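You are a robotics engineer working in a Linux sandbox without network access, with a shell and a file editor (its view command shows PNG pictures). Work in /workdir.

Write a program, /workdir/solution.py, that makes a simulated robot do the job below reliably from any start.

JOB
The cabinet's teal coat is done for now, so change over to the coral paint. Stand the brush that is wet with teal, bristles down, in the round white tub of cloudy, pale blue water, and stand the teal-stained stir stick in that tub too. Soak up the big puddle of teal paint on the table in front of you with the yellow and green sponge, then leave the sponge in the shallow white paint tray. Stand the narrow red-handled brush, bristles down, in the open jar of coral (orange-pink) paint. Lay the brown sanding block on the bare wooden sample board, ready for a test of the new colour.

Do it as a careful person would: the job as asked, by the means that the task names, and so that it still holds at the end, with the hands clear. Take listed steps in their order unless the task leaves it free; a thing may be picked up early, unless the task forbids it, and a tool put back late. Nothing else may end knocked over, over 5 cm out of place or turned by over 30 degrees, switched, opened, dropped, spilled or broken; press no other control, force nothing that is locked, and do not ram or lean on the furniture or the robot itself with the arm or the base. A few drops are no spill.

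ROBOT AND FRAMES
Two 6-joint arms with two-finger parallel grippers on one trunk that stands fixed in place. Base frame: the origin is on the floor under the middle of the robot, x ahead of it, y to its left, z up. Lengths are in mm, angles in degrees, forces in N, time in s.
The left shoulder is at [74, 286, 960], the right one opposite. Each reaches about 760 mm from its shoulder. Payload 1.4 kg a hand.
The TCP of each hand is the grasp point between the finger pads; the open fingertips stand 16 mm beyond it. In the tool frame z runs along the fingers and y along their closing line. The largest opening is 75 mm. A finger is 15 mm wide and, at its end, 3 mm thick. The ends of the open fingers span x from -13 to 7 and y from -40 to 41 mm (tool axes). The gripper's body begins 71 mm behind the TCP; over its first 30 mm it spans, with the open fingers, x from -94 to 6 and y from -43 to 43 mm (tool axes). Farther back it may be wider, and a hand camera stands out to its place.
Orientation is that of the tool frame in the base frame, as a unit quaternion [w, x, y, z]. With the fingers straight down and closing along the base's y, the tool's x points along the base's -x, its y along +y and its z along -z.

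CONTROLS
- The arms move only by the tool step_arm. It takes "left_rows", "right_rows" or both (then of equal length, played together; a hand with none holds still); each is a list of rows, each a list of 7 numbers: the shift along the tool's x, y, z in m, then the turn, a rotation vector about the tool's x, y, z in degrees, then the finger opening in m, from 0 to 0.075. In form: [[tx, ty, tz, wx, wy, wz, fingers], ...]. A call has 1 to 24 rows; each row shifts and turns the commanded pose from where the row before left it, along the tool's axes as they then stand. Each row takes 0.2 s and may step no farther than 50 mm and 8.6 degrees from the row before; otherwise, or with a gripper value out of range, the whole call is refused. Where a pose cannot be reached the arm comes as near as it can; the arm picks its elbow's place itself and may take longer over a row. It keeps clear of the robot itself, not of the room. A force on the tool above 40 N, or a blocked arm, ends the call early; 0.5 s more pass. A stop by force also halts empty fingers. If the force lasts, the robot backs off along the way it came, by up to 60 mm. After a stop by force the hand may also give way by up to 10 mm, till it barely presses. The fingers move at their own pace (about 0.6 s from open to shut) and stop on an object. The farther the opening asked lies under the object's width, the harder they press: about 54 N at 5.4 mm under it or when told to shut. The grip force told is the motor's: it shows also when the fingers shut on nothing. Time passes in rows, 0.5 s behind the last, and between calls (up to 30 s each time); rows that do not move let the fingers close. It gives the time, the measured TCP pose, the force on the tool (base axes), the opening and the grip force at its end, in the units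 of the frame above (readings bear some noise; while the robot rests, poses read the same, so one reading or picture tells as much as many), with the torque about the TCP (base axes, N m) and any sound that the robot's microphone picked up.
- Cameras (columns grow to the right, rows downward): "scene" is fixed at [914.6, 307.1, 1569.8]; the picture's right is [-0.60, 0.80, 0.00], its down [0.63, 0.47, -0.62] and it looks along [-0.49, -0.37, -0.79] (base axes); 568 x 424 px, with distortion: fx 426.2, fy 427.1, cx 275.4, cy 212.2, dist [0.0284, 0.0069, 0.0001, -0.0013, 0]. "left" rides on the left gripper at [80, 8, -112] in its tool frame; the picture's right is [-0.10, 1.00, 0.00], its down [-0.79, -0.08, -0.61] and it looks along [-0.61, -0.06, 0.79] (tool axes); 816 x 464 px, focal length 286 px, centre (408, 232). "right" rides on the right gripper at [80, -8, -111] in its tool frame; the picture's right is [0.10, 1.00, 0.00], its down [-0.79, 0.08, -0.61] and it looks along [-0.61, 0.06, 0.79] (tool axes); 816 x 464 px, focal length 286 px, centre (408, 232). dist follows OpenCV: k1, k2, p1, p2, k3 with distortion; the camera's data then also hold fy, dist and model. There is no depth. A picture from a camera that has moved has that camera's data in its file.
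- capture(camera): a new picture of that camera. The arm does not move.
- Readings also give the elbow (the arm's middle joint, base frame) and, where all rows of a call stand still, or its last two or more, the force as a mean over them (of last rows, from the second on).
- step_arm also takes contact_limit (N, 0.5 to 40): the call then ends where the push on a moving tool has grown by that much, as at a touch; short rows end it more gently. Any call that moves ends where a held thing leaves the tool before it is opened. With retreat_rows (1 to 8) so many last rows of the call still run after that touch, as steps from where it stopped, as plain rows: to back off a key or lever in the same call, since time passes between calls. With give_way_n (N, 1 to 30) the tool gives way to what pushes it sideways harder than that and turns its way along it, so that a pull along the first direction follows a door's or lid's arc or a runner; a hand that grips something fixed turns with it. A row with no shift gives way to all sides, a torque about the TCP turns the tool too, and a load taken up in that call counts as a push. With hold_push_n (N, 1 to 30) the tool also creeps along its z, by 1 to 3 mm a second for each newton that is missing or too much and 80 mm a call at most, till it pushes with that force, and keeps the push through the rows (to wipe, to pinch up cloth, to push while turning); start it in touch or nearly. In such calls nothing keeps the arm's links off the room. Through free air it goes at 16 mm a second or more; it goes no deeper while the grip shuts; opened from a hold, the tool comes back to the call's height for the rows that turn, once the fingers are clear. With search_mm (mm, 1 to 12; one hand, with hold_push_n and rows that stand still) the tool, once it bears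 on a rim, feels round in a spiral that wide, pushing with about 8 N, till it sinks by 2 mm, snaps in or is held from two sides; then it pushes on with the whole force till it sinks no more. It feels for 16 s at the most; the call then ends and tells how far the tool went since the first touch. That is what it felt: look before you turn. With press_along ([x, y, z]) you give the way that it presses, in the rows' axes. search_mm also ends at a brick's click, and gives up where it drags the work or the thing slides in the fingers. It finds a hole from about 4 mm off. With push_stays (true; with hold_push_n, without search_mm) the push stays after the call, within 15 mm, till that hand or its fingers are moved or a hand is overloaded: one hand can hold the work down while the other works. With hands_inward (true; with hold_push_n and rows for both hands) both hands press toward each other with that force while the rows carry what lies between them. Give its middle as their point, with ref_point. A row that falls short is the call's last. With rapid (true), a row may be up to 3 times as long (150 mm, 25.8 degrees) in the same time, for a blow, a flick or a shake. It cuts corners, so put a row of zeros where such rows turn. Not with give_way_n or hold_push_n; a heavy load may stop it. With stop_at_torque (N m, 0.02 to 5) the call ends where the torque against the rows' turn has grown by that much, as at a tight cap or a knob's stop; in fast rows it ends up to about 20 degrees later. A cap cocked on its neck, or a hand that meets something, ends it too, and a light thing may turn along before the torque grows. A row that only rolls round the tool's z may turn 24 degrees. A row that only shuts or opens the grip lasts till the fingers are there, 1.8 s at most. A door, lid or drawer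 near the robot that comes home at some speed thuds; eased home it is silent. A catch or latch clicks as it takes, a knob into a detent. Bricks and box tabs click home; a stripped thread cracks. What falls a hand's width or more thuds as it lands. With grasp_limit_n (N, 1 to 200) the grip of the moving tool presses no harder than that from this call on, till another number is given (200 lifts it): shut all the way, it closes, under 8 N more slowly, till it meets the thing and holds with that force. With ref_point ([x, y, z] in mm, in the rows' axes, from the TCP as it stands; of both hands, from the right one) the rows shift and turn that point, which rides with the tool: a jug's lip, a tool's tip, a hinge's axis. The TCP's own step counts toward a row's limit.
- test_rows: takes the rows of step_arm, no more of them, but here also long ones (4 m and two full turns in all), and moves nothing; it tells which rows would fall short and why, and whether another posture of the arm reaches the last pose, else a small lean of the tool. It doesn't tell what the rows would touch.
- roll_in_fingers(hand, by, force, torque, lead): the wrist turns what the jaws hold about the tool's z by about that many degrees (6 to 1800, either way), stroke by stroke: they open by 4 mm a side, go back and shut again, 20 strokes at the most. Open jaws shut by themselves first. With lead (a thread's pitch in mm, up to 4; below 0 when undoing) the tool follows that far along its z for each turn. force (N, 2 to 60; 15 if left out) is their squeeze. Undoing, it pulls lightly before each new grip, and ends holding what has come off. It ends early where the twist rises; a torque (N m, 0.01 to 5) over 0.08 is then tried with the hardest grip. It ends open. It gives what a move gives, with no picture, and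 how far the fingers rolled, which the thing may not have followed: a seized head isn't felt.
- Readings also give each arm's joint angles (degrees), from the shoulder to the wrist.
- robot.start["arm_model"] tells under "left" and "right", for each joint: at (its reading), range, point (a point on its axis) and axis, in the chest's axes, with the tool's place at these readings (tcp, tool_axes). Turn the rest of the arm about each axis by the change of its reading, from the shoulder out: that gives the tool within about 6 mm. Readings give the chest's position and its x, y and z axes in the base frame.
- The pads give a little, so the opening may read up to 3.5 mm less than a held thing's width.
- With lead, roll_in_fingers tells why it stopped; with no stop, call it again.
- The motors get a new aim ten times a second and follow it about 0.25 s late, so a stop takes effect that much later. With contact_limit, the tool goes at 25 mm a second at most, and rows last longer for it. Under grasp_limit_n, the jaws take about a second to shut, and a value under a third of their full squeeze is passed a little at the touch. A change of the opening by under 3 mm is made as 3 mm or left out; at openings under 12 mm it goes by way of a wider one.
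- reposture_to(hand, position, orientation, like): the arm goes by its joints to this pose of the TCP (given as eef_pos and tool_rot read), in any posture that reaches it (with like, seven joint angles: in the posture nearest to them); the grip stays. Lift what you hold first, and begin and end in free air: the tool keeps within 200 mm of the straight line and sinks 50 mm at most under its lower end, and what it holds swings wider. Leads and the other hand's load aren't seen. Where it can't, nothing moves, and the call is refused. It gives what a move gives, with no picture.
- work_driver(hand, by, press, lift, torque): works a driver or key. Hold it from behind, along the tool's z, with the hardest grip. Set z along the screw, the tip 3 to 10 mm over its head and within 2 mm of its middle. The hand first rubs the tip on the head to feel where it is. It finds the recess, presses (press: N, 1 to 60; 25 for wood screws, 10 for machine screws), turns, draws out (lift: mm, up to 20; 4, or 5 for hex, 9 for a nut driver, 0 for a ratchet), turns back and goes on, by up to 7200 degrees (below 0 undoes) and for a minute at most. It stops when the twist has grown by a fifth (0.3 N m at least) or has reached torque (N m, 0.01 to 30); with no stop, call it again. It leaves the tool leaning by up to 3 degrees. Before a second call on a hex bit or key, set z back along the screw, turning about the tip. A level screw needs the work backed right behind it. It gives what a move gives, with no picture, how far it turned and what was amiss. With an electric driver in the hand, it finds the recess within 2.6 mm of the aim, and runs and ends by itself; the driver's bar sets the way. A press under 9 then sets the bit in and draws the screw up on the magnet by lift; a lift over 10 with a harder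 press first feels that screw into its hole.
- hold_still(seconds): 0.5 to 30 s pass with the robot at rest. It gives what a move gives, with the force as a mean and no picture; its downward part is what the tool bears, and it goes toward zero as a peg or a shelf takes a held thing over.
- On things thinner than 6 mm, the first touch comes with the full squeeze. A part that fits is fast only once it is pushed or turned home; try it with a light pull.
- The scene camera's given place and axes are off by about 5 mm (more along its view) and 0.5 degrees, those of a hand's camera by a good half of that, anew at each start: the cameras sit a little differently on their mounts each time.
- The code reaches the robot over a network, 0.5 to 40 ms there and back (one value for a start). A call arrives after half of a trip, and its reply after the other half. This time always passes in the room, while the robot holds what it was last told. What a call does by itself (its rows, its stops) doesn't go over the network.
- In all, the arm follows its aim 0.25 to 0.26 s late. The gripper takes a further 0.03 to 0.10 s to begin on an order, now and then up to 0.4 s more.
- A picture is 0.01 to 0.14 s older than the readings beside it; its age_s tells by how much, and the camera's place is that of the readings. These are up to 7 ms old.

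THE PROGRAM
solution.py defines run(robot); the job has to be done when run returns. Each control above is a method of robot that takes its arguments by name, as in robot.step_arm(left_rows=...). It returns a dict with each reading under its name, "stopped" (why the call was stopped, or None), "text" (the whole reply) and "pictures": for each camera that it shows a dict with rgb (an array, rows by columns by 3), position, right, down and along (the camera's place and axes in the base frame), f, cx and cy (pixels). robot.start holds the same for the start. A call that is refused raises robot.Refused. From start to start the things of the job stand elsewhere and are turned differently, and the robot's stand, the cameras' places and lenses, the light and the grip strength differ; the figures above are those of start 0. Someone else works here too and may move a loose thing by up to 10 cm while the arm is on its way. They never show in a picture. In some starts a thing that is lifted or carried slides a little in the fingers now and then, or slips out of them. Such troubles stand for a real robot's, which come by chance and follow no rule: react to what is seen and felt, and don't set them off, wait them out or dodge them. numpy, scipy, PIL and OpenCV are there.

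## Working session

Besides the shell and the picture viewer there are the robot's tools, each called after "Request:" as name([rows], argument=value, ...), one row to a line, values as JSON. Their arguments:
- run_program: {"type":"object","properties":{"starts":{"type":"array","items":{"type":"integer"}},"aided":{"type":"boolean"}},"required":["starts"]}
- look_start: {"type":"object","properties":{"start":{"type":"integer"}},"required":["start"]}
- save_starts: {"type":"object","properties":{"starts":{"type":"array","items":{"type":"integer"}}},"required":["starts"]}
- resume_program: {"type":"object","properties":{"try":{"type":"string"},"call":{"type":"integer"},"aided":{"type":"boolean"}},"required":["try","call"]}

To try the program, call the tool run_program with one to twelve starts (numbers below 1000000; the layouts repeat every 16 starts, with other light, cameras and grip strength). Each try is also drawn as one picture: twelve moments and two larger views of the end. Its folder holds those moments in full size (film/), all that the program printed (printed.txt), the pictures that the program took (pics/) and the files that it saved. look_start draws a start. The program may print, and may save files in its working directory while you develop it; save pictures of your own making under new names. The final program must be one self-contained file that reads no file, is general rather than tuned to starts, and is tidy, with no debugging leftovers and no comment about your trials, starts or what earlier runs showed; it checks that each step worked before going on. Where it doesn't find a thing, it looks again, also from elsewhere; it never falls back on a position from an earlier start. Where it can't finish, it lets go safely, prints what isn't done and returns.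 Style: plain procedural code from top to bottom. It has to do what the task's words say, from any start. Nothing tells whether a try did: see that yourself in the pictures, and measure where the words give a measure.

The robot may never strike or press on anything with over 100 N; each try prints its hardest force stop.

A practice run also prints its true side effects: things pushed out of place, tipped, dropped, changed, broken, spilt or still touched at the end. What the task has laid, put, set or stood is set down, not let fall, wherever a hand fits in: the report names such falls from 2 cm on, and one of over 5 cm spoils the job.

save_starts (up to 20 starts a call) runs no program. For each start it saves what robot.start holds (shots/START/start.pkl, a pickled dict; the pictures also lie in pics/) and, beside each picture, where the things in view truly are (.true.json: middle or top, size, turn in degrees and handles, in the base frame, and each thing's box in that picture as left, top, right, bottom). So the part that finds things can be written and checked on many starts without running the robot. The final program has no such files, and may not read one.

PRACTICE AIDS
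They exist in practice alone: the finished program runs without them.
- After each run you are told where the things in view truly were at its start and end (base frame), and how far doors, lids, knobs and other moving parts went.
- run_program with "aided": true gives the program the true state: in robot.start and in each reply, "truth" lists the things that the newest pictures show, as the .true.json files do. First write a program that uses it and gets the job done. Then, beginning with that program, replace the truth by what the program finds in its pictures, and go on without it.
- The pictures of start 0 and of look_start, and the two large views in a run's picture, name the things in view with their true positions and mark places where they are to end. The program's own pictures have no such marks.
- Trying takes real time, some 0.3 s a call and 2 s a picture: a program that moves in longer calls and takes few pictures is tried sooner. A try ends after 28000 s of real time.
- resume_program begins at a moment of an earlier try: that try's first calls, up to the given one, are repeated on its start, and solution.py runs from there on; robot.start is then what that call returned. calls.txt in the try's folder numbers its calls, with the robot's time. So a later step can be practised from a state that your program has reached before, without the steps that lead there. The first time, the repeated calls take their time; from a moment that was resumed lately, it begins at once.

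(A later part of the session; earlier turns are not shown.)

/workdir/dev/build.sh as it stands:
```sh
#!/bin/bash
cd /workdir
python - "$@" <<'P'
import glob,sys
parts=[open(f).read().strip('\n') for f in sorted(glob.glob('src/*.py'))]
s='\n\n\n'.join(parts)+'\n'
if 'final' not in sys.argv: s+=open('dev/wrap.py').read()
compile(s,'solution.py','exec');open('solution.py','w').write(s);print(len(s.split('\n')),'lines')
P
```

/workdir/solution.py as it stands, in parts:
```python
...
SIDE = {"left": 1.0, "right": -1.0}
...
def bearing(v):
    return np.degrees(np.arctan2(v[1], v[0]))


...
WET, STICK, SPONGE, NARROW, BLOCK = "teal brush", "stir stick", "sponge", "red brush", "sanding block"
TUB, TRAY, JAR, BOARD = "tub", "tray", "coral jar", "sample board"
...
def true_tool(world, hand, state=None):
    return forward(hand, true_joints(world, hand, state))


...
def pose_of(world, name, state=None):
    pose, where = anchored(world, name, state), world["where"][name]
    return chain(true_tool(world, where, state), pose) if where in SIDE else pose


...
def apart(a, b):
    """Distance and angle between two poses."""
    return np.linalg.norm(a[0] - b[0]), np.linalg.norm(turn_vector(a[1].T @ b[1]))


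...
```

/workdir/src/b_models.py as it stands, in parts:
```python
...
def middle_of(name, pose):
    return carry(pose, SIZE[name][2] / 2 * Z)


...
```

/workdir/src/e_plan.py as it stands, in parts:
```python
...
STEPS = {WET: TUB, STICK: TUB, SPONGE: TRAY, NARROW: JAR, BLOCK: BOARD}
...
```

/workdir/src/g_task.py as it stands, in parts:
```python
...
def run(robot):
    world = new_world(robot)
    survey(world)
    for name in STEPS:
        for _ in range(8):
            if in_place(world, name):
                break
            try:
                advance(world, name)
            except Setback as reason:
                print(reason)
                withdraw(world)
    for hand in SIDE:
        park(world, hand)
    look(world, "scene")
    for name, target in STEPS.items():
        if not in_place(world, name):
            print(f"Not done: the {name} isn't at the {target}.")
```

```bash
cd /workdir; export OMP_NUM_THREADS=1; cat > dev/wrap.py <<'E'


# ---- practice logging
import pickle as _pickle, time as _time, traceback as _tb, copy as _copy
_TN={'wet paint brush':WET,'used stir stick':STICK,'wax sponge':SPONGE,'narrow paint brush':NARROW,'sanding block':BLOCK,'brush water tub':TUB,'white paint tray':TRAY,'coral paint jar':JAR,'bare sample board':BOARD}
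np.set_printoptions(precision=1,suppress=True,linewidth=200)
_S={'n':0,'truth':{},'calls':[],'depth':0,'looks':[]}
_F=open('log.txt','w')
def _log(*a): print(' '*_S['depth']+' '.join(str(x) for x in a),file=_F,flush=True)
def _tr(n):
    t=_S['truth'].get(n)
    if not t: return ''
    return 'TRUE c%s yaw %s tilt %s z %s'%([round(x) for x in t['centre']],t.get('yaw'),t.get('tilt'),t.get('foot_top_z',t.get('top_z')))
def _est(w,n):
    if n not in w['where']: return 'unknown'
    p=pose_of(w,n);return 'EST %s c%s yaw %.0f tilt %.0f'%(w['where'][n],[round(x) for x in middle_of(n,p)],bearing(p[1][:,0]),np.degrees(np.arccos(np.clip(p[1][2,2],-1,1))))
class _R:
    def __init__(s,r): s.r=r;s.start=r.start;s.Refused=r.Refused
    def __getattr__(s,k):
        def f(**kw):
            r=getattr(s.r,k)(**kw);_S['n']+=1
            for t in r.get('truth') or []:
                if t['name'] in _TN:
                    n=_TN[t['name']];o=_S['truth'].get(n)
                    if o and _S.get('w') and _S['w']['where'].get(n) not in SIDE and np.linalg.norm(np.subtract(o['centre'],t['centre']))>9 and n not in _S.get('busy',()): _log('!!MOVED call',_S['n'],n,o['centre'],'->',t['centre'])
                    _S['truth'][n]=t
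            if 'w' in _S: _S['busy']=[n for n,x in _S['w']['where'].items() if x in SIDE]+(_S.get('busy',[]) if not r.get('truth') else [])
            _S['calls'].append((k,kw,{a:b for a,b in r.items() if k=='capture' or a!='pictures'}))
            if r.get('stopped'): _log('!!STOP call',_S['n'],r['stopped'][:110])
            for l in r['text'].split('\n'):
                if any(x in l for x in ('sound','heard','thud','leant','out of reach')): _log('!!TEXT call',_S['n'],l[:200])
            return r
        return f
def _wrap(name,show=None):
    if name not in globals(): return
    g=globals()[name]
    def f(w,*a,**k):
        _S['depth']+=1;_S['w']=w
        if name=='look': before=_copy.deepcopy({k:v for k,v in w.items() if k not in('robot','view','clutter','reply')})
        try: r=g(w,*a,**k)
        except Setback as e:
            if not hasattr(e,'told'): e.told=1;_log('!!SETBACK #%d'%_S['n'],name,e)
            raise
        finally: _S['depth']-=1
        if name=='look': _S['looks'].append(dict(n=_S['n'],src=a[0],wanted=list(a[1]) if len(a)>1 else [],start=len(a)>2,before=before,reply={k:v for k,v in w['reply'].items() if k!='pictures'},truth=dict(_S['truth']),after=_copy.deepcopy({k:w[k] for k in('mean','anchor','where')})))
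        _log('#%d t%.0f'%(_S['n'],w['reply']['time']),name,*[x for x in a if isinstance(x,(str,float,int))],show(w,r,*a) if show else '-> %s'%(r,))
        return r
    globals()[name]=f
def _mv(w,r,h,*a):
    tool=a[0] if np.ndim(a[-1])==0 else a[-1]
    t=true_tool(w,h)
    return 'to %s err %s %.1fdeg op %.0f'%(tool[0].round(),t[0]-tool[0],apart(t,tool)[1],w['reply'][h+'_opening'])
def _mv2(w,r,h,*a): return _mv(w,r,h,[x for x in a if isinstance(x,tuple)][-1],0)
def _lk(w,r,src,*a):
    s=' '.join('%s %.2f/%.1f'%(n[:3]+n[-1],*g) for n,g in w['grades'].items() if g[1]>.1)
    for n in (a[0] if a and len(a[0])<4 else []): s+='\n        ~ '+n+' '+_est(w,n)+' '+_tr(n)
    return s
for _n in ('travel','line','settle'): _wrap(_n,_mv2)
_wrap('look',_lk)
_wrap('set_grip',lambda w,r,h,*a:'-> %.1f %.0fN'%(r,w['reply'][h+'_finger_force']))
_wrap('take',lambda w,r,h,n,g,*a:'grasp %s %s'%(g[0],g[1][:,2]*10))
_wrap('put',lambda w,r,h,t,*a:'')
_wrap('advance',lambda w,r,n:'%s %s'%(_est(w,n),_tr(n)))
_wrap('plan',lambda w,r,n:'-> %s'%(r and (r[0],r[1],r[3][0]),))
_wrap('search',lambda w,r,v,c,p,n,*a:'-> %s %s'%(None if r is None else (middle_of(n,r).round(),round(bearing(r[1][:,0]))),_tr(n)))
for _n in ('locate','soak','withdraw','set_aside','overlook'): _wrap(_n)
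_run=run
def run(robot):
    t0=_time.time();r=_R(robot)
    try:
        _run(r)
    except Exception: _log(_tb.format_exc());print(_tb.format_exc()[-700:])
    _pickle.dump((robot.start,_S['calls'],_S['looks']),open('log.pkl','wb'))
    for n in STEPS: _log('FINAL',n,_est(_S['w'],n),_tr(n))
    _log('END calls',_S['n'],'real',round(_time.time()-t0),'cpu',round(_time.process_time()))
E
sed -i 's/^    for _ in range(8):$/&/' src/g_task.py; dev/build.sh; python -m pyflakes solution.py 2>/dev/null | head
```

```text
1588 lines
```

Request:
run_program(starts=[1,10], aided=true)

```text
start 1: the program ran to its end; ended at 40 s after 23 calls; force stops 0; side effects: brush is still touched; picture: runs/009_start1/film.png
truly, at the start (base frame, mm): wet paint brush middle [400.0, -238.0, 727.0], turned -90.0 degrees; brush water tub middle [653.0, -48.0, 770.0], turned 176.0 degrees; used stir stick middle [480.0, -280.0, 722.0], turned -90.0 degrees; wax sponge middle [540.0, -230.0, 736.0]; white paint tray middle [668.0, -255.0, 730.0], turned 89.0 degrees; sanding block middle [499.0, 249.0, 735.0], turned -90.0 degrees; bare sample board middle [676.0, 150.0, 727.0], turned 178.0 degrees; narrow paint brush middle [428.0, 311.0, 725.0], turned -97.0 degrees; coral paint jar middle [495.0, 65.0, 754.0], turned -30.0 degrees
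truly, at the end (base frame, mm): wet paint brush middle [696.0, -94.0, 942.0], turned 139.0 degrees; brush water tub middle [653.0, -48.0, 770.0], turned 176.0 degrees; used stir stick middle [480.0, -280.0, 722.0], turned -90.0 degrees; wax sponge middle [540.0, -230.0, 736.0]; white paint tray middle [668.0, -255.0, 730.0], turned 89.0 degrees; sanding block middle [499.0, 249.0, 735.0], turned -90.0 degrees; bare sample board middle [676.0, 150.0, 727.0], turned 178.0 degrees; narrow paint brush middle [428.0, 311.0, 725.0], turned -97.0 degrees; coral paint jar middle [495.0, 65.0, 754.0], turned -30.0 degrees; hair dryer middle [918.0, -83.0, 743.0], turned 92.0 degrees; cream paint jar lid middle [870.0, 90.0, 804.0], turned -80.0 degrees; hair dryer switch middle [945.0, -126.0, 764.0], slid to -0.0 (shut 0.0, open 26.0); flat screwdriver middle [870.0, -260.0, 735.0], turned -5.0 degrees; cream paint jar middle [870.0, 90.0, 764.0], turned -80.0 degrees; open wax tin middle [675.0, -405.0, 735.0], turned -90.0 degrees; coral paint jar lid middle [450.0, 750.0, 727.0], turned -90.0 degrees
truly, parts that move: hair dryer switch slides from 0 (shut) to 26 (open) mm: -0 at the start, -0 to -0 on the way, -0 at the end
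nge(state), name)
  File "solution.py", line 1552, in f
    try: r=g(w,*a,**k)
           ~^^^^^^^^^^
  File "solution.py", line 702, in search
    suspects = likeliest(view, camera, name, slid_trials(world, name, poses[name]), TABLE)
                                             ~~~~~~~~~~~^^^^^^^^^^^^^^^^^^^^^^^^^^
  File "solution.py", line 693, in slid_trials
    return carry(pose, pivot - R @ (pivot + np.outer(along, X) + np.outer(down, Z))), pose[1] @ R
                               ~~^~~~~~~~~~~~~~~~~~~~~~~~~~~~~~~~~~~~~~~~~~~~~~~~~~
ValueError: matmul: Input operand 1 has a mismatch in its core dimension 0, with gufunc signature (n?,k),(k,m?)->(n?,m?) (size 4000 is different from 3)

start 10: the program ran to its end; ended at 40 s after 23 calls; force stops 0; side effects: brush is still touched; picture: runs/009_start10/film.png
truly, at the start (base frame, mm): wet paint brush middle [450.0, -238.0, 727.0], turned -90.0 degrees; brush water tub middle [711.0, -98.0, 770.0], turned 176.0 degrees; used stir stick middle [479.0, -405.0, 722.0], turned 10.0 degrees; wax sponge middle [586.0, -277.0, 736.0]; white paint tray middle [720.0, -240.0, 730.0], turned -90.0 degrees; sanding block middle [552.0, 328.0, 735.0], turned -177.0 degrees; bare sample board middle [773.0, 225.0, 727.0], turned -13.0 degrees; narrow paint brush middle [421.0, 106.0, 725.0], turned 80.0 degrees; coral paint jar middle [681.0, 23.0, 754.0], turned 89.0 degrees
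truly, at the end (base frame, mm): wet paint brush middle [651.0, -69.0, 950.0], turned -34.0 degrees; brush water tub middle [711.0, -98.0, 770.0], turned 176.0 degrees; used stir stick middle [479.0, -405.0, 722.0], turned 10.0 degrees; wax sponge middle [586.0, -277.0, 736.0]; white paint tray middle [720.0, -240.0, 730.0], turned -90.0 degrees; sanding block middle [552.0, 328.0, 735.0], turned -177.0 degrees; bare sample board middle [773.0, 225.0, 727.0], turned -13.0 degrees; narrow paint brush middle [421.0, 106.0, 725.0], turned 80.0 degrees; coral paint jar middle [681.0, 23.0, 754.0], turned 89.0 degrees; cream paint jar lid middle [920.0, 90.0, 804.0], turned -80.0 degrees; hair dryer middle [968.0, -83.0, 743.0], turned 92.0 degrees; cream paint jar middle [920.0, 90.0, 764.0], turned -80.0 degrees; flat screwdriver middle [920.0, -260.0, 735.0], turned -5.0 degrees; hair dryer switch middle [995.0, -126.0, 764.0], slid to -0.0 (shut 0.0, open 26.0); open wax tin middle [725.0, -405.0, 735.0], turned -90.0 degrees
truly, parts that move: hair dryer switch slides from 0 (shut) to 26 (open) mm: -0 at the start, -0 to -0 on the way, -0 at the end
nge(state), name)
  File "solution.py", line 1552, in f
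    try: r=g(w,*a,**k)
           ~^^^^^^^^^^
  File "solution.py", line 702, in search
    suspects = likeliest(view, camera, name, slid_trials(world, name, poses[name]), TABLE)
                                             ~~~~~~~~~~~^^^^^^^^^^^^^^^^^^^^^^^^^^
  File "solution.py", line 693, in slid_trials
    return carry(pose, pivot - R @ (pivot + np.outer(along, X) + np.outer(down, Z))), pose[1] @ R
                               ~~^~~~~~~~~~~~~~~~~~~~~~~~~~~~~~~~~~~~~~~~~~~~~~~~~~
ValueError: matmul: Input operand 1 has a mismatch in its core dimension 0, with gufunc signature (n?,k),(k,m?)->(n?,m?) (size 4000 is different from 3)
```

```bash
cd /workdir && ls && ls src dev runs && wc -l src/*.py && cat src/a_base.py src/b_models.py
```

```text
dev
pics
runs
shots
solution.py
src
start0
dev:
a.txt
b.txt
build.sh
col.py
exp1.py
exp_lean.py
fit0.py
fits0.pkl
hist.py
k0.py
kin0.py
lib.py
mean_left.png
mean_right.png
o0.png
o13.png
o26.png
o7.png
replay_old.py
scenefits.pkl
sheet.py
sheet_left_0.png
sheet_left_8.png
sheet_right_0.png
sheet_right_8.png
sheet_scene_0.png
sheet_scene_12.png
sheet_scene_6.png
src_v1
t.py
t_balls.py
t_cal.py
t_fing.py
t_look.py
t_plan.py
t_scene.py
t_stand.py
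t_stop.py
t_stop2.py
t_top.py
t_tub.py
t_tub2.py
v.png
v0.png
v1.png
v10.png
v11.png
v12.png
v13.png
v14.png
v15.png
v2.png
v3.png
v4.png
v5.png
v6.png
v7.png
v8.png
v9.png
wrap.py

runs:
002_start0
003_start1
003_start2
003_start3
003_start7
007_start3
008_start0
008_start1
008_start11
008_start12
008_start13
008_start14
008_start2
008_start4
008_start5
008_start6
008_start8
008_start9
009_start1
009_start10

src:
a_base.py
b_models.py
c_vision.py
d_world.py
e_plan.py
f_motion.py
g_task.py
  123 src/a_base.py
  105 src/b_models.py
  275 src/c_vision.py
  252 src/d_world.py
  276 src/e_plan.py
  170 src/f_motion.py
  301 src/g_task.py
 1502 total
"""Change over from teal to coral paint.

Lengths are in mm and angles in degrees. A pose is a pair (position, rotation matrix).
Shape models of the things are fitted to the edges in every picture. The same fit keeps a
running estimate of the errors of the cameras and of the arms' joint readings.
"""
import itertools

import cv2
import numpy as np
from scipy.spatial.transform import Rotation

TABLE = 720.0
X, Y, Z = np.eye(3)
SIDE = {"left": 1.0, "right": -1.0}


# ---------------------------------------------------------------- geometry

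def turn(axis, degrees):
    return cv2.Rodrigues(np.asarray(axis, float) * np.radians(degrees))[0]


def turn_vector(R):
    return np.degrees(Rotation.from_matrix(R).as_rotvec())


def unit(v):
    return v / np.maximum(np.linalg.norm(v, axis=-1, keepdims=True), 1e-9)


def heading(degrees):
    angle = np.radians(degrees)
    return np.stack([np.cos(angle), np.sin(angle), 0 * angle], -1)


def bearing(v):
    return np.degrees(np.arctan2(v[1], v[0]))


def chain(a, b):
    return a[0] + a[1] @ b[0], a[1] @ b[1]


def inverse(a):
    return -a[1].T @ a[0], a[1].T


def carry(pose, points):
    return np.asarray(points, float) @ pose[1].T + pose[0]


def shifted(pose, by):
    return pose[0] + by, pose[1]


def nudged(pose, six):
    """The pose, shifted and turned along its own axes."""
    return chain(pose, (six[:3], turn(six[3:], 1.0)))


def apart(a, b):
    """Distance and angle between two poses."""
    return np.array([np.linalg.norm(a[0] - b[0]), np.linalg.norm(turn_vector(a[1].T @ b[1]))])


def between(a, b, share):
    return a[0] + share * (b[0] - a[0]), a[1] @ turn(turn_vector(a[1].T @ b[1]), share)


def lying(place, height=0.0):
    """The pose of a thing that lies flat at (x, y, yaw)."""
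    return np.array([place[0], place[1], TABLE + height]), turn(Z, place[2])


# ---------------------------------------------------------------- the arms

JOINT_LOW = np.array([-145.0, -88.0, -72.0, -88.0, -88.0, -118.0])
JOINT_HIGH = np.array([145.0, 118.0, 85.0, 88.0, 88.0, 118.0])
TOOL_AXES = np.array([[0.0, 0.0, 1.0], [0.0, 1.0, 0.0], [-1.0, 0.0, 0.0]])
WRIST_TO_TCP = np.array([44.0, 0.0, 166.3])


def arm_base(hand):
    return np.array([60.0, 300.0 * SIDE[hand], 960.0])


def arm_links(hand, q):
    """Shoulder, elbow, two wrist points and TCP, and the tool's rotation."""
    points, R = [arm_base(hand)], turn(Z, q[0])
    for pitch, link in zip((0.0, *q[1:4]), ([20, 0, 0], [0, 0, 264], [245, 0, 60], [74, 0, 0])):
        R = R @ turn(Y, pitch)
        points.append(points[-1] + R @ link)
    R = R @ turn(Z, q[4]) @ turn(X, q[5]) @ TOOL_AXES
    return np.array(points[1:] + [points[-1] + R @ WRIST_TO_TCP]), R


def forward(hand, q):
    points, R = arm_links(hand, q)
    return points[-1], R


def joints_for(hand, pose):
    """The joint angles that give this tool pose; beyond the arm's length the elbow is straight."""
    wrist = pose[0] - pose[1] @ WRIST_TO_TCP - arm_base(hand)
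    swing = bearing(wrist)
    R = turn(Z, -swing) @ pose[1]
    yaw = np.degrees(np.arcsin(np.clip(R[1, 2], -1, 1)))
    pitch = bearing([R[0, 2], -R[2, 2]])
    rest = turn(Z, -yaw) @ turn(Y, -pitch) @ R @ TOOL_AXES.T
    out = np.hypot(*wrist[:2]) - 20 - 74 * np.cos(np.radians(pitch))
    up = wrist[2] + 74 * np.sin(np.radians(pitch))
    span, upper, fore = min(max(np.hypot(out, up), 20.0), 516.2), 264.0, 252.24
    shoulder = 90 - bearing([out, up]) - np.degrees(np.arccos((upper**2 + span**2 - fore**2) / (2 * upper * span)))
    elbow = 103.76 - np.degrees(np.arccos((upper**2 + fore**2 - span**2) / (2 * upper * fore)))
    return np.array([swing, shoulder, elbow, pitch - shoulder - elbow, yaw, bearing(rest[1:, 1])])


def read_pose(reply, hand):
    w, x, y, z = reply[hand + "_tool_rot"]
    return np.array(reply[hand + "_eef_pos"], float), Rotation.from_quat([x, y, z, w]).as_matrix()


# ---------------------------------------------------------------- shapes and colours of the things

WET, STICK, SPONGE, NARROW, BLOCK = "teal brush", "stir stick", "sponge", "red brush", "sanding block"
TUB, TRAY, JAR, BOARD = "tub", "tray", "coral jar", "sample board"
TOP = "table"
LONG, ROUND = (WET, STICK, NARROW), (TUB, JAR)

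# hue, its tolerance, least and greatest saturation, with the table taken as white
PALETTE = {"pine": (66, 17, 0.10, 0.40), "wood": (69, 15, 0.19, 0.75), "cork": (62, 11, 0.36, 1.1),
           "teal": (-144, 24, 0.27, 9.0), "water": (-150, 30, 0.07, 0.36), "green": (158, 24, 0.17, 9.0),
           "yellow": (82, 14, 0.45, 9.0), "red": (32, 11, 0.22, 9.0), "coral": (47, 11, 0.22, 1.1)}


def rounded(length, width, radius):
    """A rectangle with round corners, anticlockwise."""
    corners = ((1, 1), (-1, 1), (-1, -1), (1, -1))
    return np.array([np.multiply(sign, (length / 2 - radius, width / 2 - radius)) + radius * heading(a)[:2]
                     for k, sign in enumerate(corners) for a in np.linspace(90 * k, 90 * k + 90, 10)])


def circle(radius):
    return rounded(2 * radius, 2 * radius, radius)


def mirrored(*profile):
    """An outline from pairs of (place along the thing, half width), anticlockwise."""
    half = np.array(profile, float)
    return np.vstack([half * [1, -1], half[::-1]])


# length, width, height; x runs toward the bristles or the painted end
SIZE = {WET: (228, 42, 14), SPONGE: (92, 62, 32), BLOCK: (110, 62, 30), BOARD: (180, 100, 14), NARROW: (228, 22, 11),
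        TUB: (114, 114, 100), JAR: (78, 78, 68), TRAY: (142, 126, 20), STICK: (200, 18, 4)}
# colour, outline, and the heights of its edge where the flank faces the camera and where it faces away
PIECES = {
    WET: [("pine", mirrored((-114, 1), (-111, 5), (-105, 8.5), (-95, 11.5), (-80, 13.2), (-70, 13.5), (-50, 12),
                            (-30, 9.5), (-15, 8), (-5, 8.5), (2, 11.5), (8, 16), (14, 18), (32, 18)), 5, 10),
          ("wood", mirrored((64, 17.5), (85, 19)), 5, 11.5), ("teal", mirrored((85, 19), (112, 20.5)), 6, 11)],
    NARROW: [("red", mirrored((-114, 1), (-111, 4.5), (-100, 7.5), (-80, 9.2), (-70, 9.2), (-50, 8), (-30, 7),
                              (-15, 7.3), (0, 8.6), (31, 9)), 4, 8),
             ("wood", mirrored((64, 9.3), (113, 11.5)), 4.5, 8)],
    STICK: [("wood", mirrored((-100, 9), (40, 9)), 1, 3.3), ("teal", mirrored((40, 9), (100, 9)), 1.5, 3.3)],
    SPONGE: [("green", rounded(94, 64, 7), None, 30), ("yellow", rounded(94, 64, 7), 2, None)],
    BLOCK: [("cork", rounded(109, 61, 4), 3, 27)],
    BOARD: [("wood", rounded(180, 100, 1), 1.5, 14)],
    TRAY: [("white", rounded(142, 126, 13), 17, 19)],
    TUB: [("rim", circle(57), 100, 100), ("water", circle(51), None, 66)],
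    JAR: [("coral", circle(37.5), None, 67), ("coral", circle(38), 2, None)]}
THINGS = list(SIZE)
# inner radius at the floor and at the rim, and height of the floor
VESSEL = {TUB: (46.0, 54.0, 3.0), JAR: (34.0, 34.0, 4.0)}
YAW_RANGE = {WET: 360, STICK: 360, NARROW: 360, SPONGE: 180, BLOCK: 180, BOARD: 180, TRAY: 180, TUB: 1, JAR: 1}


def outline_samples(name):
    """Points round each piece: place, outward normal, the two heights, and colour."""
    rows, colours = [], []
    for colour, outline, near, far in PIECES[name]:
        loop = np.vstack([outline, outline[:1]])
        way = np.r_[0, np.cumsum(np.linalg.norm(np.diff(loop, axis=0), axis=1))]
        at = np.arange(2.5, way[-1] - 1, 4.5)
        before, point, after = (np.c_[np.interp(at + d, way, loop[:, 0]), np.interp(at + d, way, loop[:, 1])]
                                for d in (-1, 0, 1))
        for p, t in zip(point, unit(after - before)):
            joint = name in LONG and abs(t[1]) > 0.9 and abs(p[0]) < 95
            heights = (far, far) if joint else (near, far)
            rows.append([*p, t[1], -t[0], *(np.nan if h is None else h for h in heights)])
            colours.append(colour)
    return np.array(rows), np.array(colours)


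OUTLINES = {name: outline_samples(name) for name in THINGS}




def middle_of(name, pose):
    return carry(pose, SIZE[name][2] / 2 * Z)


def tip_of(name, pose):
    return carry(pose, [SIZE[name][0] / 2, 0, SIZE[name][2] / 2])


def leaning(name, tip, angles):
    """The pose, or poses, of a long thing that stands on its tip; the angles are direction, lean and spin."""
    R = Rotation.from_euler("ZYX", np.add(angles, [0, 90, 0]), degrees=True).as_matrix()
    return tip - R @ [SIZE[name][0] / 2, 0, SIZE[name][2] / 2], R


def distance_to(name, pose, points):
    """How far the points are from a thing; tub, jar and tray count as their walls."""
    length, width, height = SIZE[name]
    local = (points - pose[0]) @ pose[1]
    if name in ROUND:
        aside = np.hypot(local[:, 0], local[:, 1]) - length / 2
    else:
        if name == WET:
            width = np.interp(local[:, 0], (-5, 14), (27, width))
        beyond = np.c_[np.abs(local[:, 0]) - length / 2, np.abs(local[:, 1]) - width / 2]
        aside = np.linalg.norm(np.maximum(beyond, 0), axis=1) + np.minimum(beyond.max(1), 0)
    if name in (*ROUND, TRAY):
        aside = np.abs(aside + 3) - 3
    over = np.abs(local[:, 2] - height / 2) - height / 2
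    return np.hypot(np.maximum(aside, 0), np.maximum(over, 0)) + np.minimum(np.maximum(aside, over), 0)
```

```bash
cd /workdir && cat src/c_vision.py
```

```text
# ---------------------------------------------------------------- pictures

def given_camera(picture):
    axes = np.array([picture["right"], picture["down"], picture["along"]], float).T
    return np.array(picture["position"], float), Rotation.from_matrix(axes).as_matrix()


def project(view, camera, points):
    local = (points - camera[0]) @ camera[1]
    u = np.clip(local[..., :2] / np.maximum(local[..., 2:], 1e-3), -3, 3)
    if view["dist"].any():
        k1, k2, p1, p2, k3 = view["dist"]
        x, y = u[..., 0], u[..., 1]
        r = np.minimum(x * x + y * y, 1.2)
        gain = 1 + r * (k1 + r * (k2 + r * k3))
        u = np.stack([x * gain + 2 * p1 * x * y + p2 * (r + 2 * x * x),
                      y * gain + p1 * (r + 2 * y * y) + 2 * p2 * x * y], -1)
    return u * view["focal"] + view["centre"]


def sample(image, pixels):
    """The image's values at these pixels, zero outside it."""
    grid = pixels.reshape(-1, pixels.shape[-2], 2).astype(np.float32)
    return cv2.remap(image, grid, None, cv2.INTER_LINEAR).reshape(pixels.shape[:-1] + image.shape[2:])


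def table_grid(xs, ys, height=0.0):
    return np.dstack([*np.meshgrid(xs, ys), np.full((len(ys), len(xs)), TABLE + height)])


def ramp(value, at, width):
    return np.clip((value - at) / width + 0.5, 0, 1)


def prepare(picture, camera, on_hand):
    """Balances the picture on the grey table and works out its colour maps."""
    view = {"focal": np.array([picture["f"], picture.get("fy", picture["f"])]),
            "centre": np.array([picture["cx"], picture["cy"]]) - 0.5,
            "dist": np.array(picture.get("dist", np.zeros(5)), float)}
    rgb = cv2.GaussianBlur(np.asarray(picture["rgb"], np.float32), (0, 0), 0.7)
    grey = sample(rgb, project(view, camera, table_grid(np.arange(340, 860, 7), np.arange(-460, 460, 7))))
    grey = grey[grey.min(-1) > 90]
    if len(grey) < 100:
        grey = rgb[rgb.min(-1) >= np.median(rgb.min(-1))]
    white = np.ones(3)
    for limit in (0.25, 0.12, 0.06):
        tint = np.ptp(grey / white, axis=1) / (grey / white).mean(1)
        white = np.median(grey[tint <= max(limit, np.percentile(tint, 20))], axis=0)
    r, g, b = cv2.split(rgb / white.astype(np.float32))
    light = (r + g + b) / 3
    view["levels"] = np.dstack([light, 0.866 * (r - g), (r + g) / 2 - b])
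    hue = np.degrees(np.arctan2(view["levels"][..., 2], view["levels"][..., 1]))
    strength = np.hypot(view["levels"][..., 1], view["levels"][..., 2]) / (light + 0.02)
    burnt = ramp(rgb[..., 0], 250, 6)
    for colour, (middle, tolerance, least, most) in PALETTE.items():
        off = (hue - middle + 180) % 360 - 180
        off = np.maximum(-off, off - 14 * burnt)
        view[colour] = (ramp(-off, -tolerance, 8) * ramp(strength, least, 0.06) * ramp(-strength, -most, 0.1)
                        * ramp(light, 0.16, 0.08))
    view["grey"] = ramp(-strength, -0.11, 0.06)
    view["open"] = np.float32(light > 0.3)
    if on_hand:
        view["open"] = cv2.erode(np.float32((light > 0.47) | (strength > 0.2)), np.ones((3, 3)))
    return view


# ---------------------------------------------------------------- coarse search

CELL = 3.0
TEMPLATES = {}


def layers(name):
    """What a thing looks like from above: colour map, height, weight, outline, band, and rim around it."""
    if name == TRAY:
        return [("bright", 18, 1.0, PIECES[TRAY][0][1], 6, 1), ("grey", 10, 0.4, PIECES[TRAY][0][1], 99, None)]
    if name == TUB:
        return [("edge", 100, 0.8, circle(58), 5, 4), ("water", 72, 0.6, circle(48), 99, 12),
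                ("grey", 100, 0.2, circle(56), 8, None)]
    if name == JAR:
        return [("coral", 62, 1.0, circle(35), 99, 14), ("coral", 30, 0.5, circle(38), 99, 22)]
    if name == SPONGE:
        return [("green", 29, 1.0, PIECES[SPONGE][0][1], 99, 3)]
    rim = 2 + SIZE[name][2] / 3
    found = [(colour, (near + far) / 2, 1.0 if k else 2.0, outline, 99, rim)
             for k, (colour, outline, near, far) in enumerate(PIECES[name])]
    if name in (WET, NARROW):
        found.append(("grey", 9, 0.5, mirrored((36, 6), (60, 6)), 99, None))
    return found


def templates(name):
    """One stack of correlation kernels for each yaw."""
    if name not in TEMPLATES:
        half = int(np.hypot(*SIZE[name][:2]) / 2 + 30)
        kernels, total = [], sum(layer[2] for layer in layers(name))
        for _, _, weight, outline, band, rim in layers(name):
            mask = cv2.fillPoly(np.zeros((2 * half + 1,) * 2, np.uint8), [np.int32(np.round(outline + half))], 1)
            inside = (mask > 0) & (cv2.distanceTransform(mask, cv2.DIST_L2, 5) <= band)
            kernel = inside / inside.sum()
            if rim is not None:
                away = cv2.distanceTransform(1 - mask, cv2.DIST_L2, 5)
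                around = (away > rim) & (away <= rim + 7)
                kernel = kernel - around / around.sum()
            kernels.append(cv2.blur(np.float32(kernel * weight / total * CELL**2), (3, 3)))
        cells = int(half / CELL)
        TEMPLATES[name] = []
        for yaw in np.arange(0, YAW_RANGE[name], 4.0 if YAW_RANGE[name] == 360 else 7.5):
            R = turn(Z, yaw)[:2, :2] / CELL
            move = np.c_[R, cells - R @ [half, half]]
            TEMPLATES[name].append((yaw, cv2.warpAffine(np.dstack(kernels), move, (2 * cells + 1,) * 2)))
    return TEMPLATES[name]


def from_above(view, camera, colour, grid):
    pixels = project(view, camera, grid)
    if colour not in ("bright", "edge"):
        return sample(view[colour], pixels)
    light = np.log(sample(view["levels"], pixels)[..., 0] + 0.05)
    usable = cv2.erode(sample(view["open"], pixels), np.ones((3, 3)))
    if colour == "edge":
        return np.minimum(cv2.morphologyEx(light, cv2.MORPH_GRADIENT, np.ones((3, 3))) / 0.2, 1) * usable
    return np.clip((light - cv2.medianBlur(cv2.GaussianBlur(light, (0, 0), 2.5), 5)) / 0.12, -0.6, 0.6) * usable


def lying_suspects(view, camera, name, region, height):
    """The best poses, as (score, pose), for a thing that lies flat within the region (x0, x1, y0, y1)."""
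    stacks = templates(name)
    margin = stacks[0][1].shape[0] // 2 * CELL
    xs, ys = (np.arange(low - margin, high + margin + CELL, CELL) for low, high in (region[:2], region[2:]))
    maps = np.dstack([from_above(view, camera, colour, table_grid(xs, ys, height + level))
                      for colour, level, *_ in layers(name)])
    scores = np.array([cv2.matchTemplate(np.float32(maps), stack, cv2.TM_CCORR) for _, stack in stacks])
    yaws, span, found = np.array([yaw for yaw, _ in stacks]), YAW_RANGE[name], []
    for _ in range(6 if name in (TRAY, STICK) else 3):
        k, row, column = np.unravel_index(scores.argmax(), scores.shape)
        found.append((scores.max(), lying([region[0] + column * CELL, region[2] + row * CELL, yaws[k]], height)))
        alike = np.abs((yaws - yaws[k] + span / 2) % span - span / 2) < 35
        scores[alike, max(row - 8, 0):row + 9, max(column - 8, 0):column + 9] = -9
    return found


def likeliest(view, camera, name, trials, above):
    """Those of the trial poses, as (score, pose), at which the thing's colours show best above that height."""
    rows, colours = (a[::2] for a in OUTLINES[name])
    matches, counts = 0, 0
    for colour in sorted(set(colours)):
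        edge, image = rows[colours == colour], cv2.GaussianBlur(view[colour], (0, 0), 1.2)
        inner, outer = (trials[0][:, None] + np.c_[edge[:, :2] + out * edge[:, 2:4], np.nanmax(edge[:, 4:], 1)]
                        @ trials[1].transpose(0, 2, 1) for out in (-min(SIZE[name][1] / 4, 6), 7))
        pixels = project(view, camera, inner)
        counted = (inner[..., 2] > above) & (sample(view["open"], pixels) > 0.5)
        contrast = sample(image, pixels) - 0.7 * sample(image, project(view, camera, outer))
        matches, counts = matches + (np.maximum(contrast, 0) * counted).sum(1), counts + counted.sum(1)
    scores, found = matches / (0.6 * counts + 0.2 * len(rows)), []
    ends = trials[0] - trials[1][:, :, 0] * SIZE[name][0] / 2
    for _ in range(4):
        k = scores.argmax()
        found.append((scores[k], (trials[0][k], trials[1][k])))
        scores[np.linalg.norm(ends - ends[k], axis=1) < 14] = 0
    return found


# ---------------------------------------------------------------- fitting shapes to edges

def silhouette(name, pose, camera):
    """A thing's visible edge points and their normals in its own frame, and their colours."""
    rows, colours = OUTLINES[name]
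    eye = pose[1].T @ (camera[0] - pose[0])
    facing = (unit(eye[:2] - rows[:, :2]) * rows[:, 2:4]).sum(1)
    heights = np.where((facing > 0) == (eye[2] > 0), rows[:, 4], rows[:, 5])
    keep = np.isfinite(heights)
    if name in (TUB, JAR):
        at_rim = rows[:, :2] + (eye[:2] - rows[:, :2]) * ((SIZE[name][2] - heights) / (eye[2] - heights))[:, None]
        keep &= (np.abs(facing) > 0.4) | (colours == "rim")
        keep &= (np.linalg.norm(at_rim, axis=1) < 52) | (colours != "water")
    return np.c_[rows[:, :2], heights][keep], np.c_[rows[:, 2:4], np.zeros(len(rows))][keep], colours[keep]


def hidden(points, camera, poses, name):
    """Which points lie behind one of the other things, or in line with a handle that might be taken for them."""
    covered = np.zeros(len(points), bool)
    for other, pose in poses.items():
        if other not in (name, TRAY) and (other not in LONG or pose[0][2] > TABLE + 20):
            length, width, height = np.minimum(SIZE[other], (300, 28 if other in LONG else 300, 300))
            local, eye = carry(inverse(pose), points), carry(inverse(pose), camera[0])
            for level in np.linspace(0.25, 1, 4) * height:
                share = (level - local[:, 2]) / (eye[2] - local[:, 2] + 1e-6)
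                cut = (local + share[:, None] * (eye - local))[:, :2] / [length / 2 + 2, width / 2 + 2]
                within = np.linalg.norm(cut, ord=2 if YAW_RANGE[other] == 1 else np.inf, axis=1) < 1
                covered |= within & (share > (-1 if name in LONG and other in LONG else 0)) & (share < 1)
    return covered


def find_edges(view, camera, name, poses, reach):
    """Searches across a thing's outline for its edges.

    Gives the points (own frame), their normals in the picture, where along these the edges
    lie, which edges were found, and which points are in plain view."""
    pose = poses[name]
    points, normals, colours = silhouette(name, pose, camera)
    pixels, along, outward = (project(view, camera, carry(pose, p))
                              for p in (points, points + np.cross(Z, normals), points + normals))
    across = unit((along - pixels)[:, ::-1] * [1, -1])
    across *= np.sign(((outward - pixels) * across).sum(1))[:, None]
    steps = np.arange(-reach - 1.5, reach + 1.6, 0.5)
    line = pixels[:, None] + steps[None, :, None] * across[:, None]
    levels = sample(view["levels"], line)
    tint = np.array([heading(PALETTE[c][0])[:2] if c in PALETTE else (0, 0) for c in colours])
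    plain = np.isin(colours, ("white", "rim"))
    signal = np.where(plain[:, None], levels[..., 0], (levels[..., 1:] * tint[:, None]).sum(-1))
    drop = signal[:, :-4] - signal[:, 4:]
    drop[colours == "rim"] = np.abs(drop[colours == "rim"])
    for colour in set(colours) & set(PALETTE):
        drop[colours == colour] *= 0.3 + 0.7 * sample(view[colour], line[colours == colour])[:, :-4]
    clear = sample(view["open"], line) > 0.99
    drop *= clear[:, :-4] & clear[:, 4:]
    peak = (np.minimum(drop, 0.1 + 0.3 * drop) * np.exp(-0.7 * (steps[2:-2] / (reach + 0.5))**2)).argmax(1)
    k, i = np.clip(peak, 1, drop.shape[1] - 2), np.arange(len(points))
    bend = np.minimum(drop[i, k - 1] - 2 * drop[i, k] + drop[i, k + 1], -1e-6)
    offset = steps[k + 2] + np.clip(0.25 * (drop[i, k - 1] - drop[i, k + 1]) / bend, -0.75, 0.75)
    middle = len(steps) // 2
    visible = clear[:, middle - 3] & clear[:, middle + 3] & ~hidden(carry(pose, points), camera, poses, name)
    if name == TUB and WET in poses and (np.abs(tip_of(WET, poses[WET]) - pose[0]) < (55, 55, 66)).all():
        visible &= colours != "water"
    found = visible & (peak == k) & (drop[i, k] > np.where(colours == "water", 0.025, 0.035))
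    return points, across, (pixels * across).sum(1) + offset, found, visible


def agreement(view, camera, name, poses):
    """The share of the visible outline that lies on edges, and the share of it that is visible."""
    distance = np.linalg.norm(poses[name][0] - camera[0])
    slack = max(1.3, (2.8 if name == TUB else 1.8) * view["focal"][0] / distance)
    points, across, edges, found, visible = find_edges(view, camera, name, poses, np.ceil(slack) + 2)
    off = np.abs(edges - (project(view, camera, carry(poses[name], points)) * across).sum(1))
    return (found & (off < slack)).sum() / max(visible.sum(), 12), visible.mean()


def fit(view, arrange, names, mean, spread, free, reaches, start=None):
    """Fits parameters with a Gaussian prior to the edges of the named things.

    arrange(parameters) gives the camera and the poses of the things; only the parameters
    listed in free act on them. Gives the new mean and covariance."""
    now, result = np.array(mean if start is None else start, float), spread
    for reach in reaches:
        camera, poses = arrange(now)
        edges = [find_edges(view, camera, name, poses, reach) for name in names]
        across, target, found = (np.concatenate([e[k] for e in edges]) for k in (1, 2, 3))

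        def predicted(parameters):
            eye, placed = arrange(parameters)
            points = np.vstack([carry(placed[name], e[0]) for name, e in zip(names, edges)])
            return (project(view, eye, points) * across).sum(1)

        here, slope = predicted(now), np.zeros((len(target), len(now)))
        for k in free:
            slope[:, k] = (predicted(now + 0.01 * (np.arange(len(now)) == k)) - here) / 0.01
        residual, step = target - here + slope @ (now - mean), now - mean
        for softness in (2.0, 1.0, 0.7, 0.7):
            weight = found / (1 + ((residual - slope @ step) / (softness * max(reach / 3, 1)))**2) / 2.0**2
            result = np.linalg.solve(np.eye(len(now)) + spread @ (slope.T * weight) @ slope, spread)
            step = result @ (slope.T @ (weight * residual))
        now = mean + step
    return now, (result + result.T) / 2


def fit_alone(view, camera, name, pose, others, deviations):
    """Fits one thing, starting at the pose. Gives agreement, visible share and pose."""
    def arrange(six):
        return camera, {**others, name: nudged(pose, six)}

    scale = view["focal"][0] / np.linalg.norm(pose[0] - camera[0])
    reaches = [int(np.clip(round(mm * scale), 2, 24)) for mm in (11, 7, 4, 2)]
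    six, _ = fit(view, arrange, [name], np.zeros(6), np.diag(deviations**2), np.flatnonzero(deviations), reaches)
    return *agreement(view, camera, name, arrange(six)[1]), nudged(pose, six)
```

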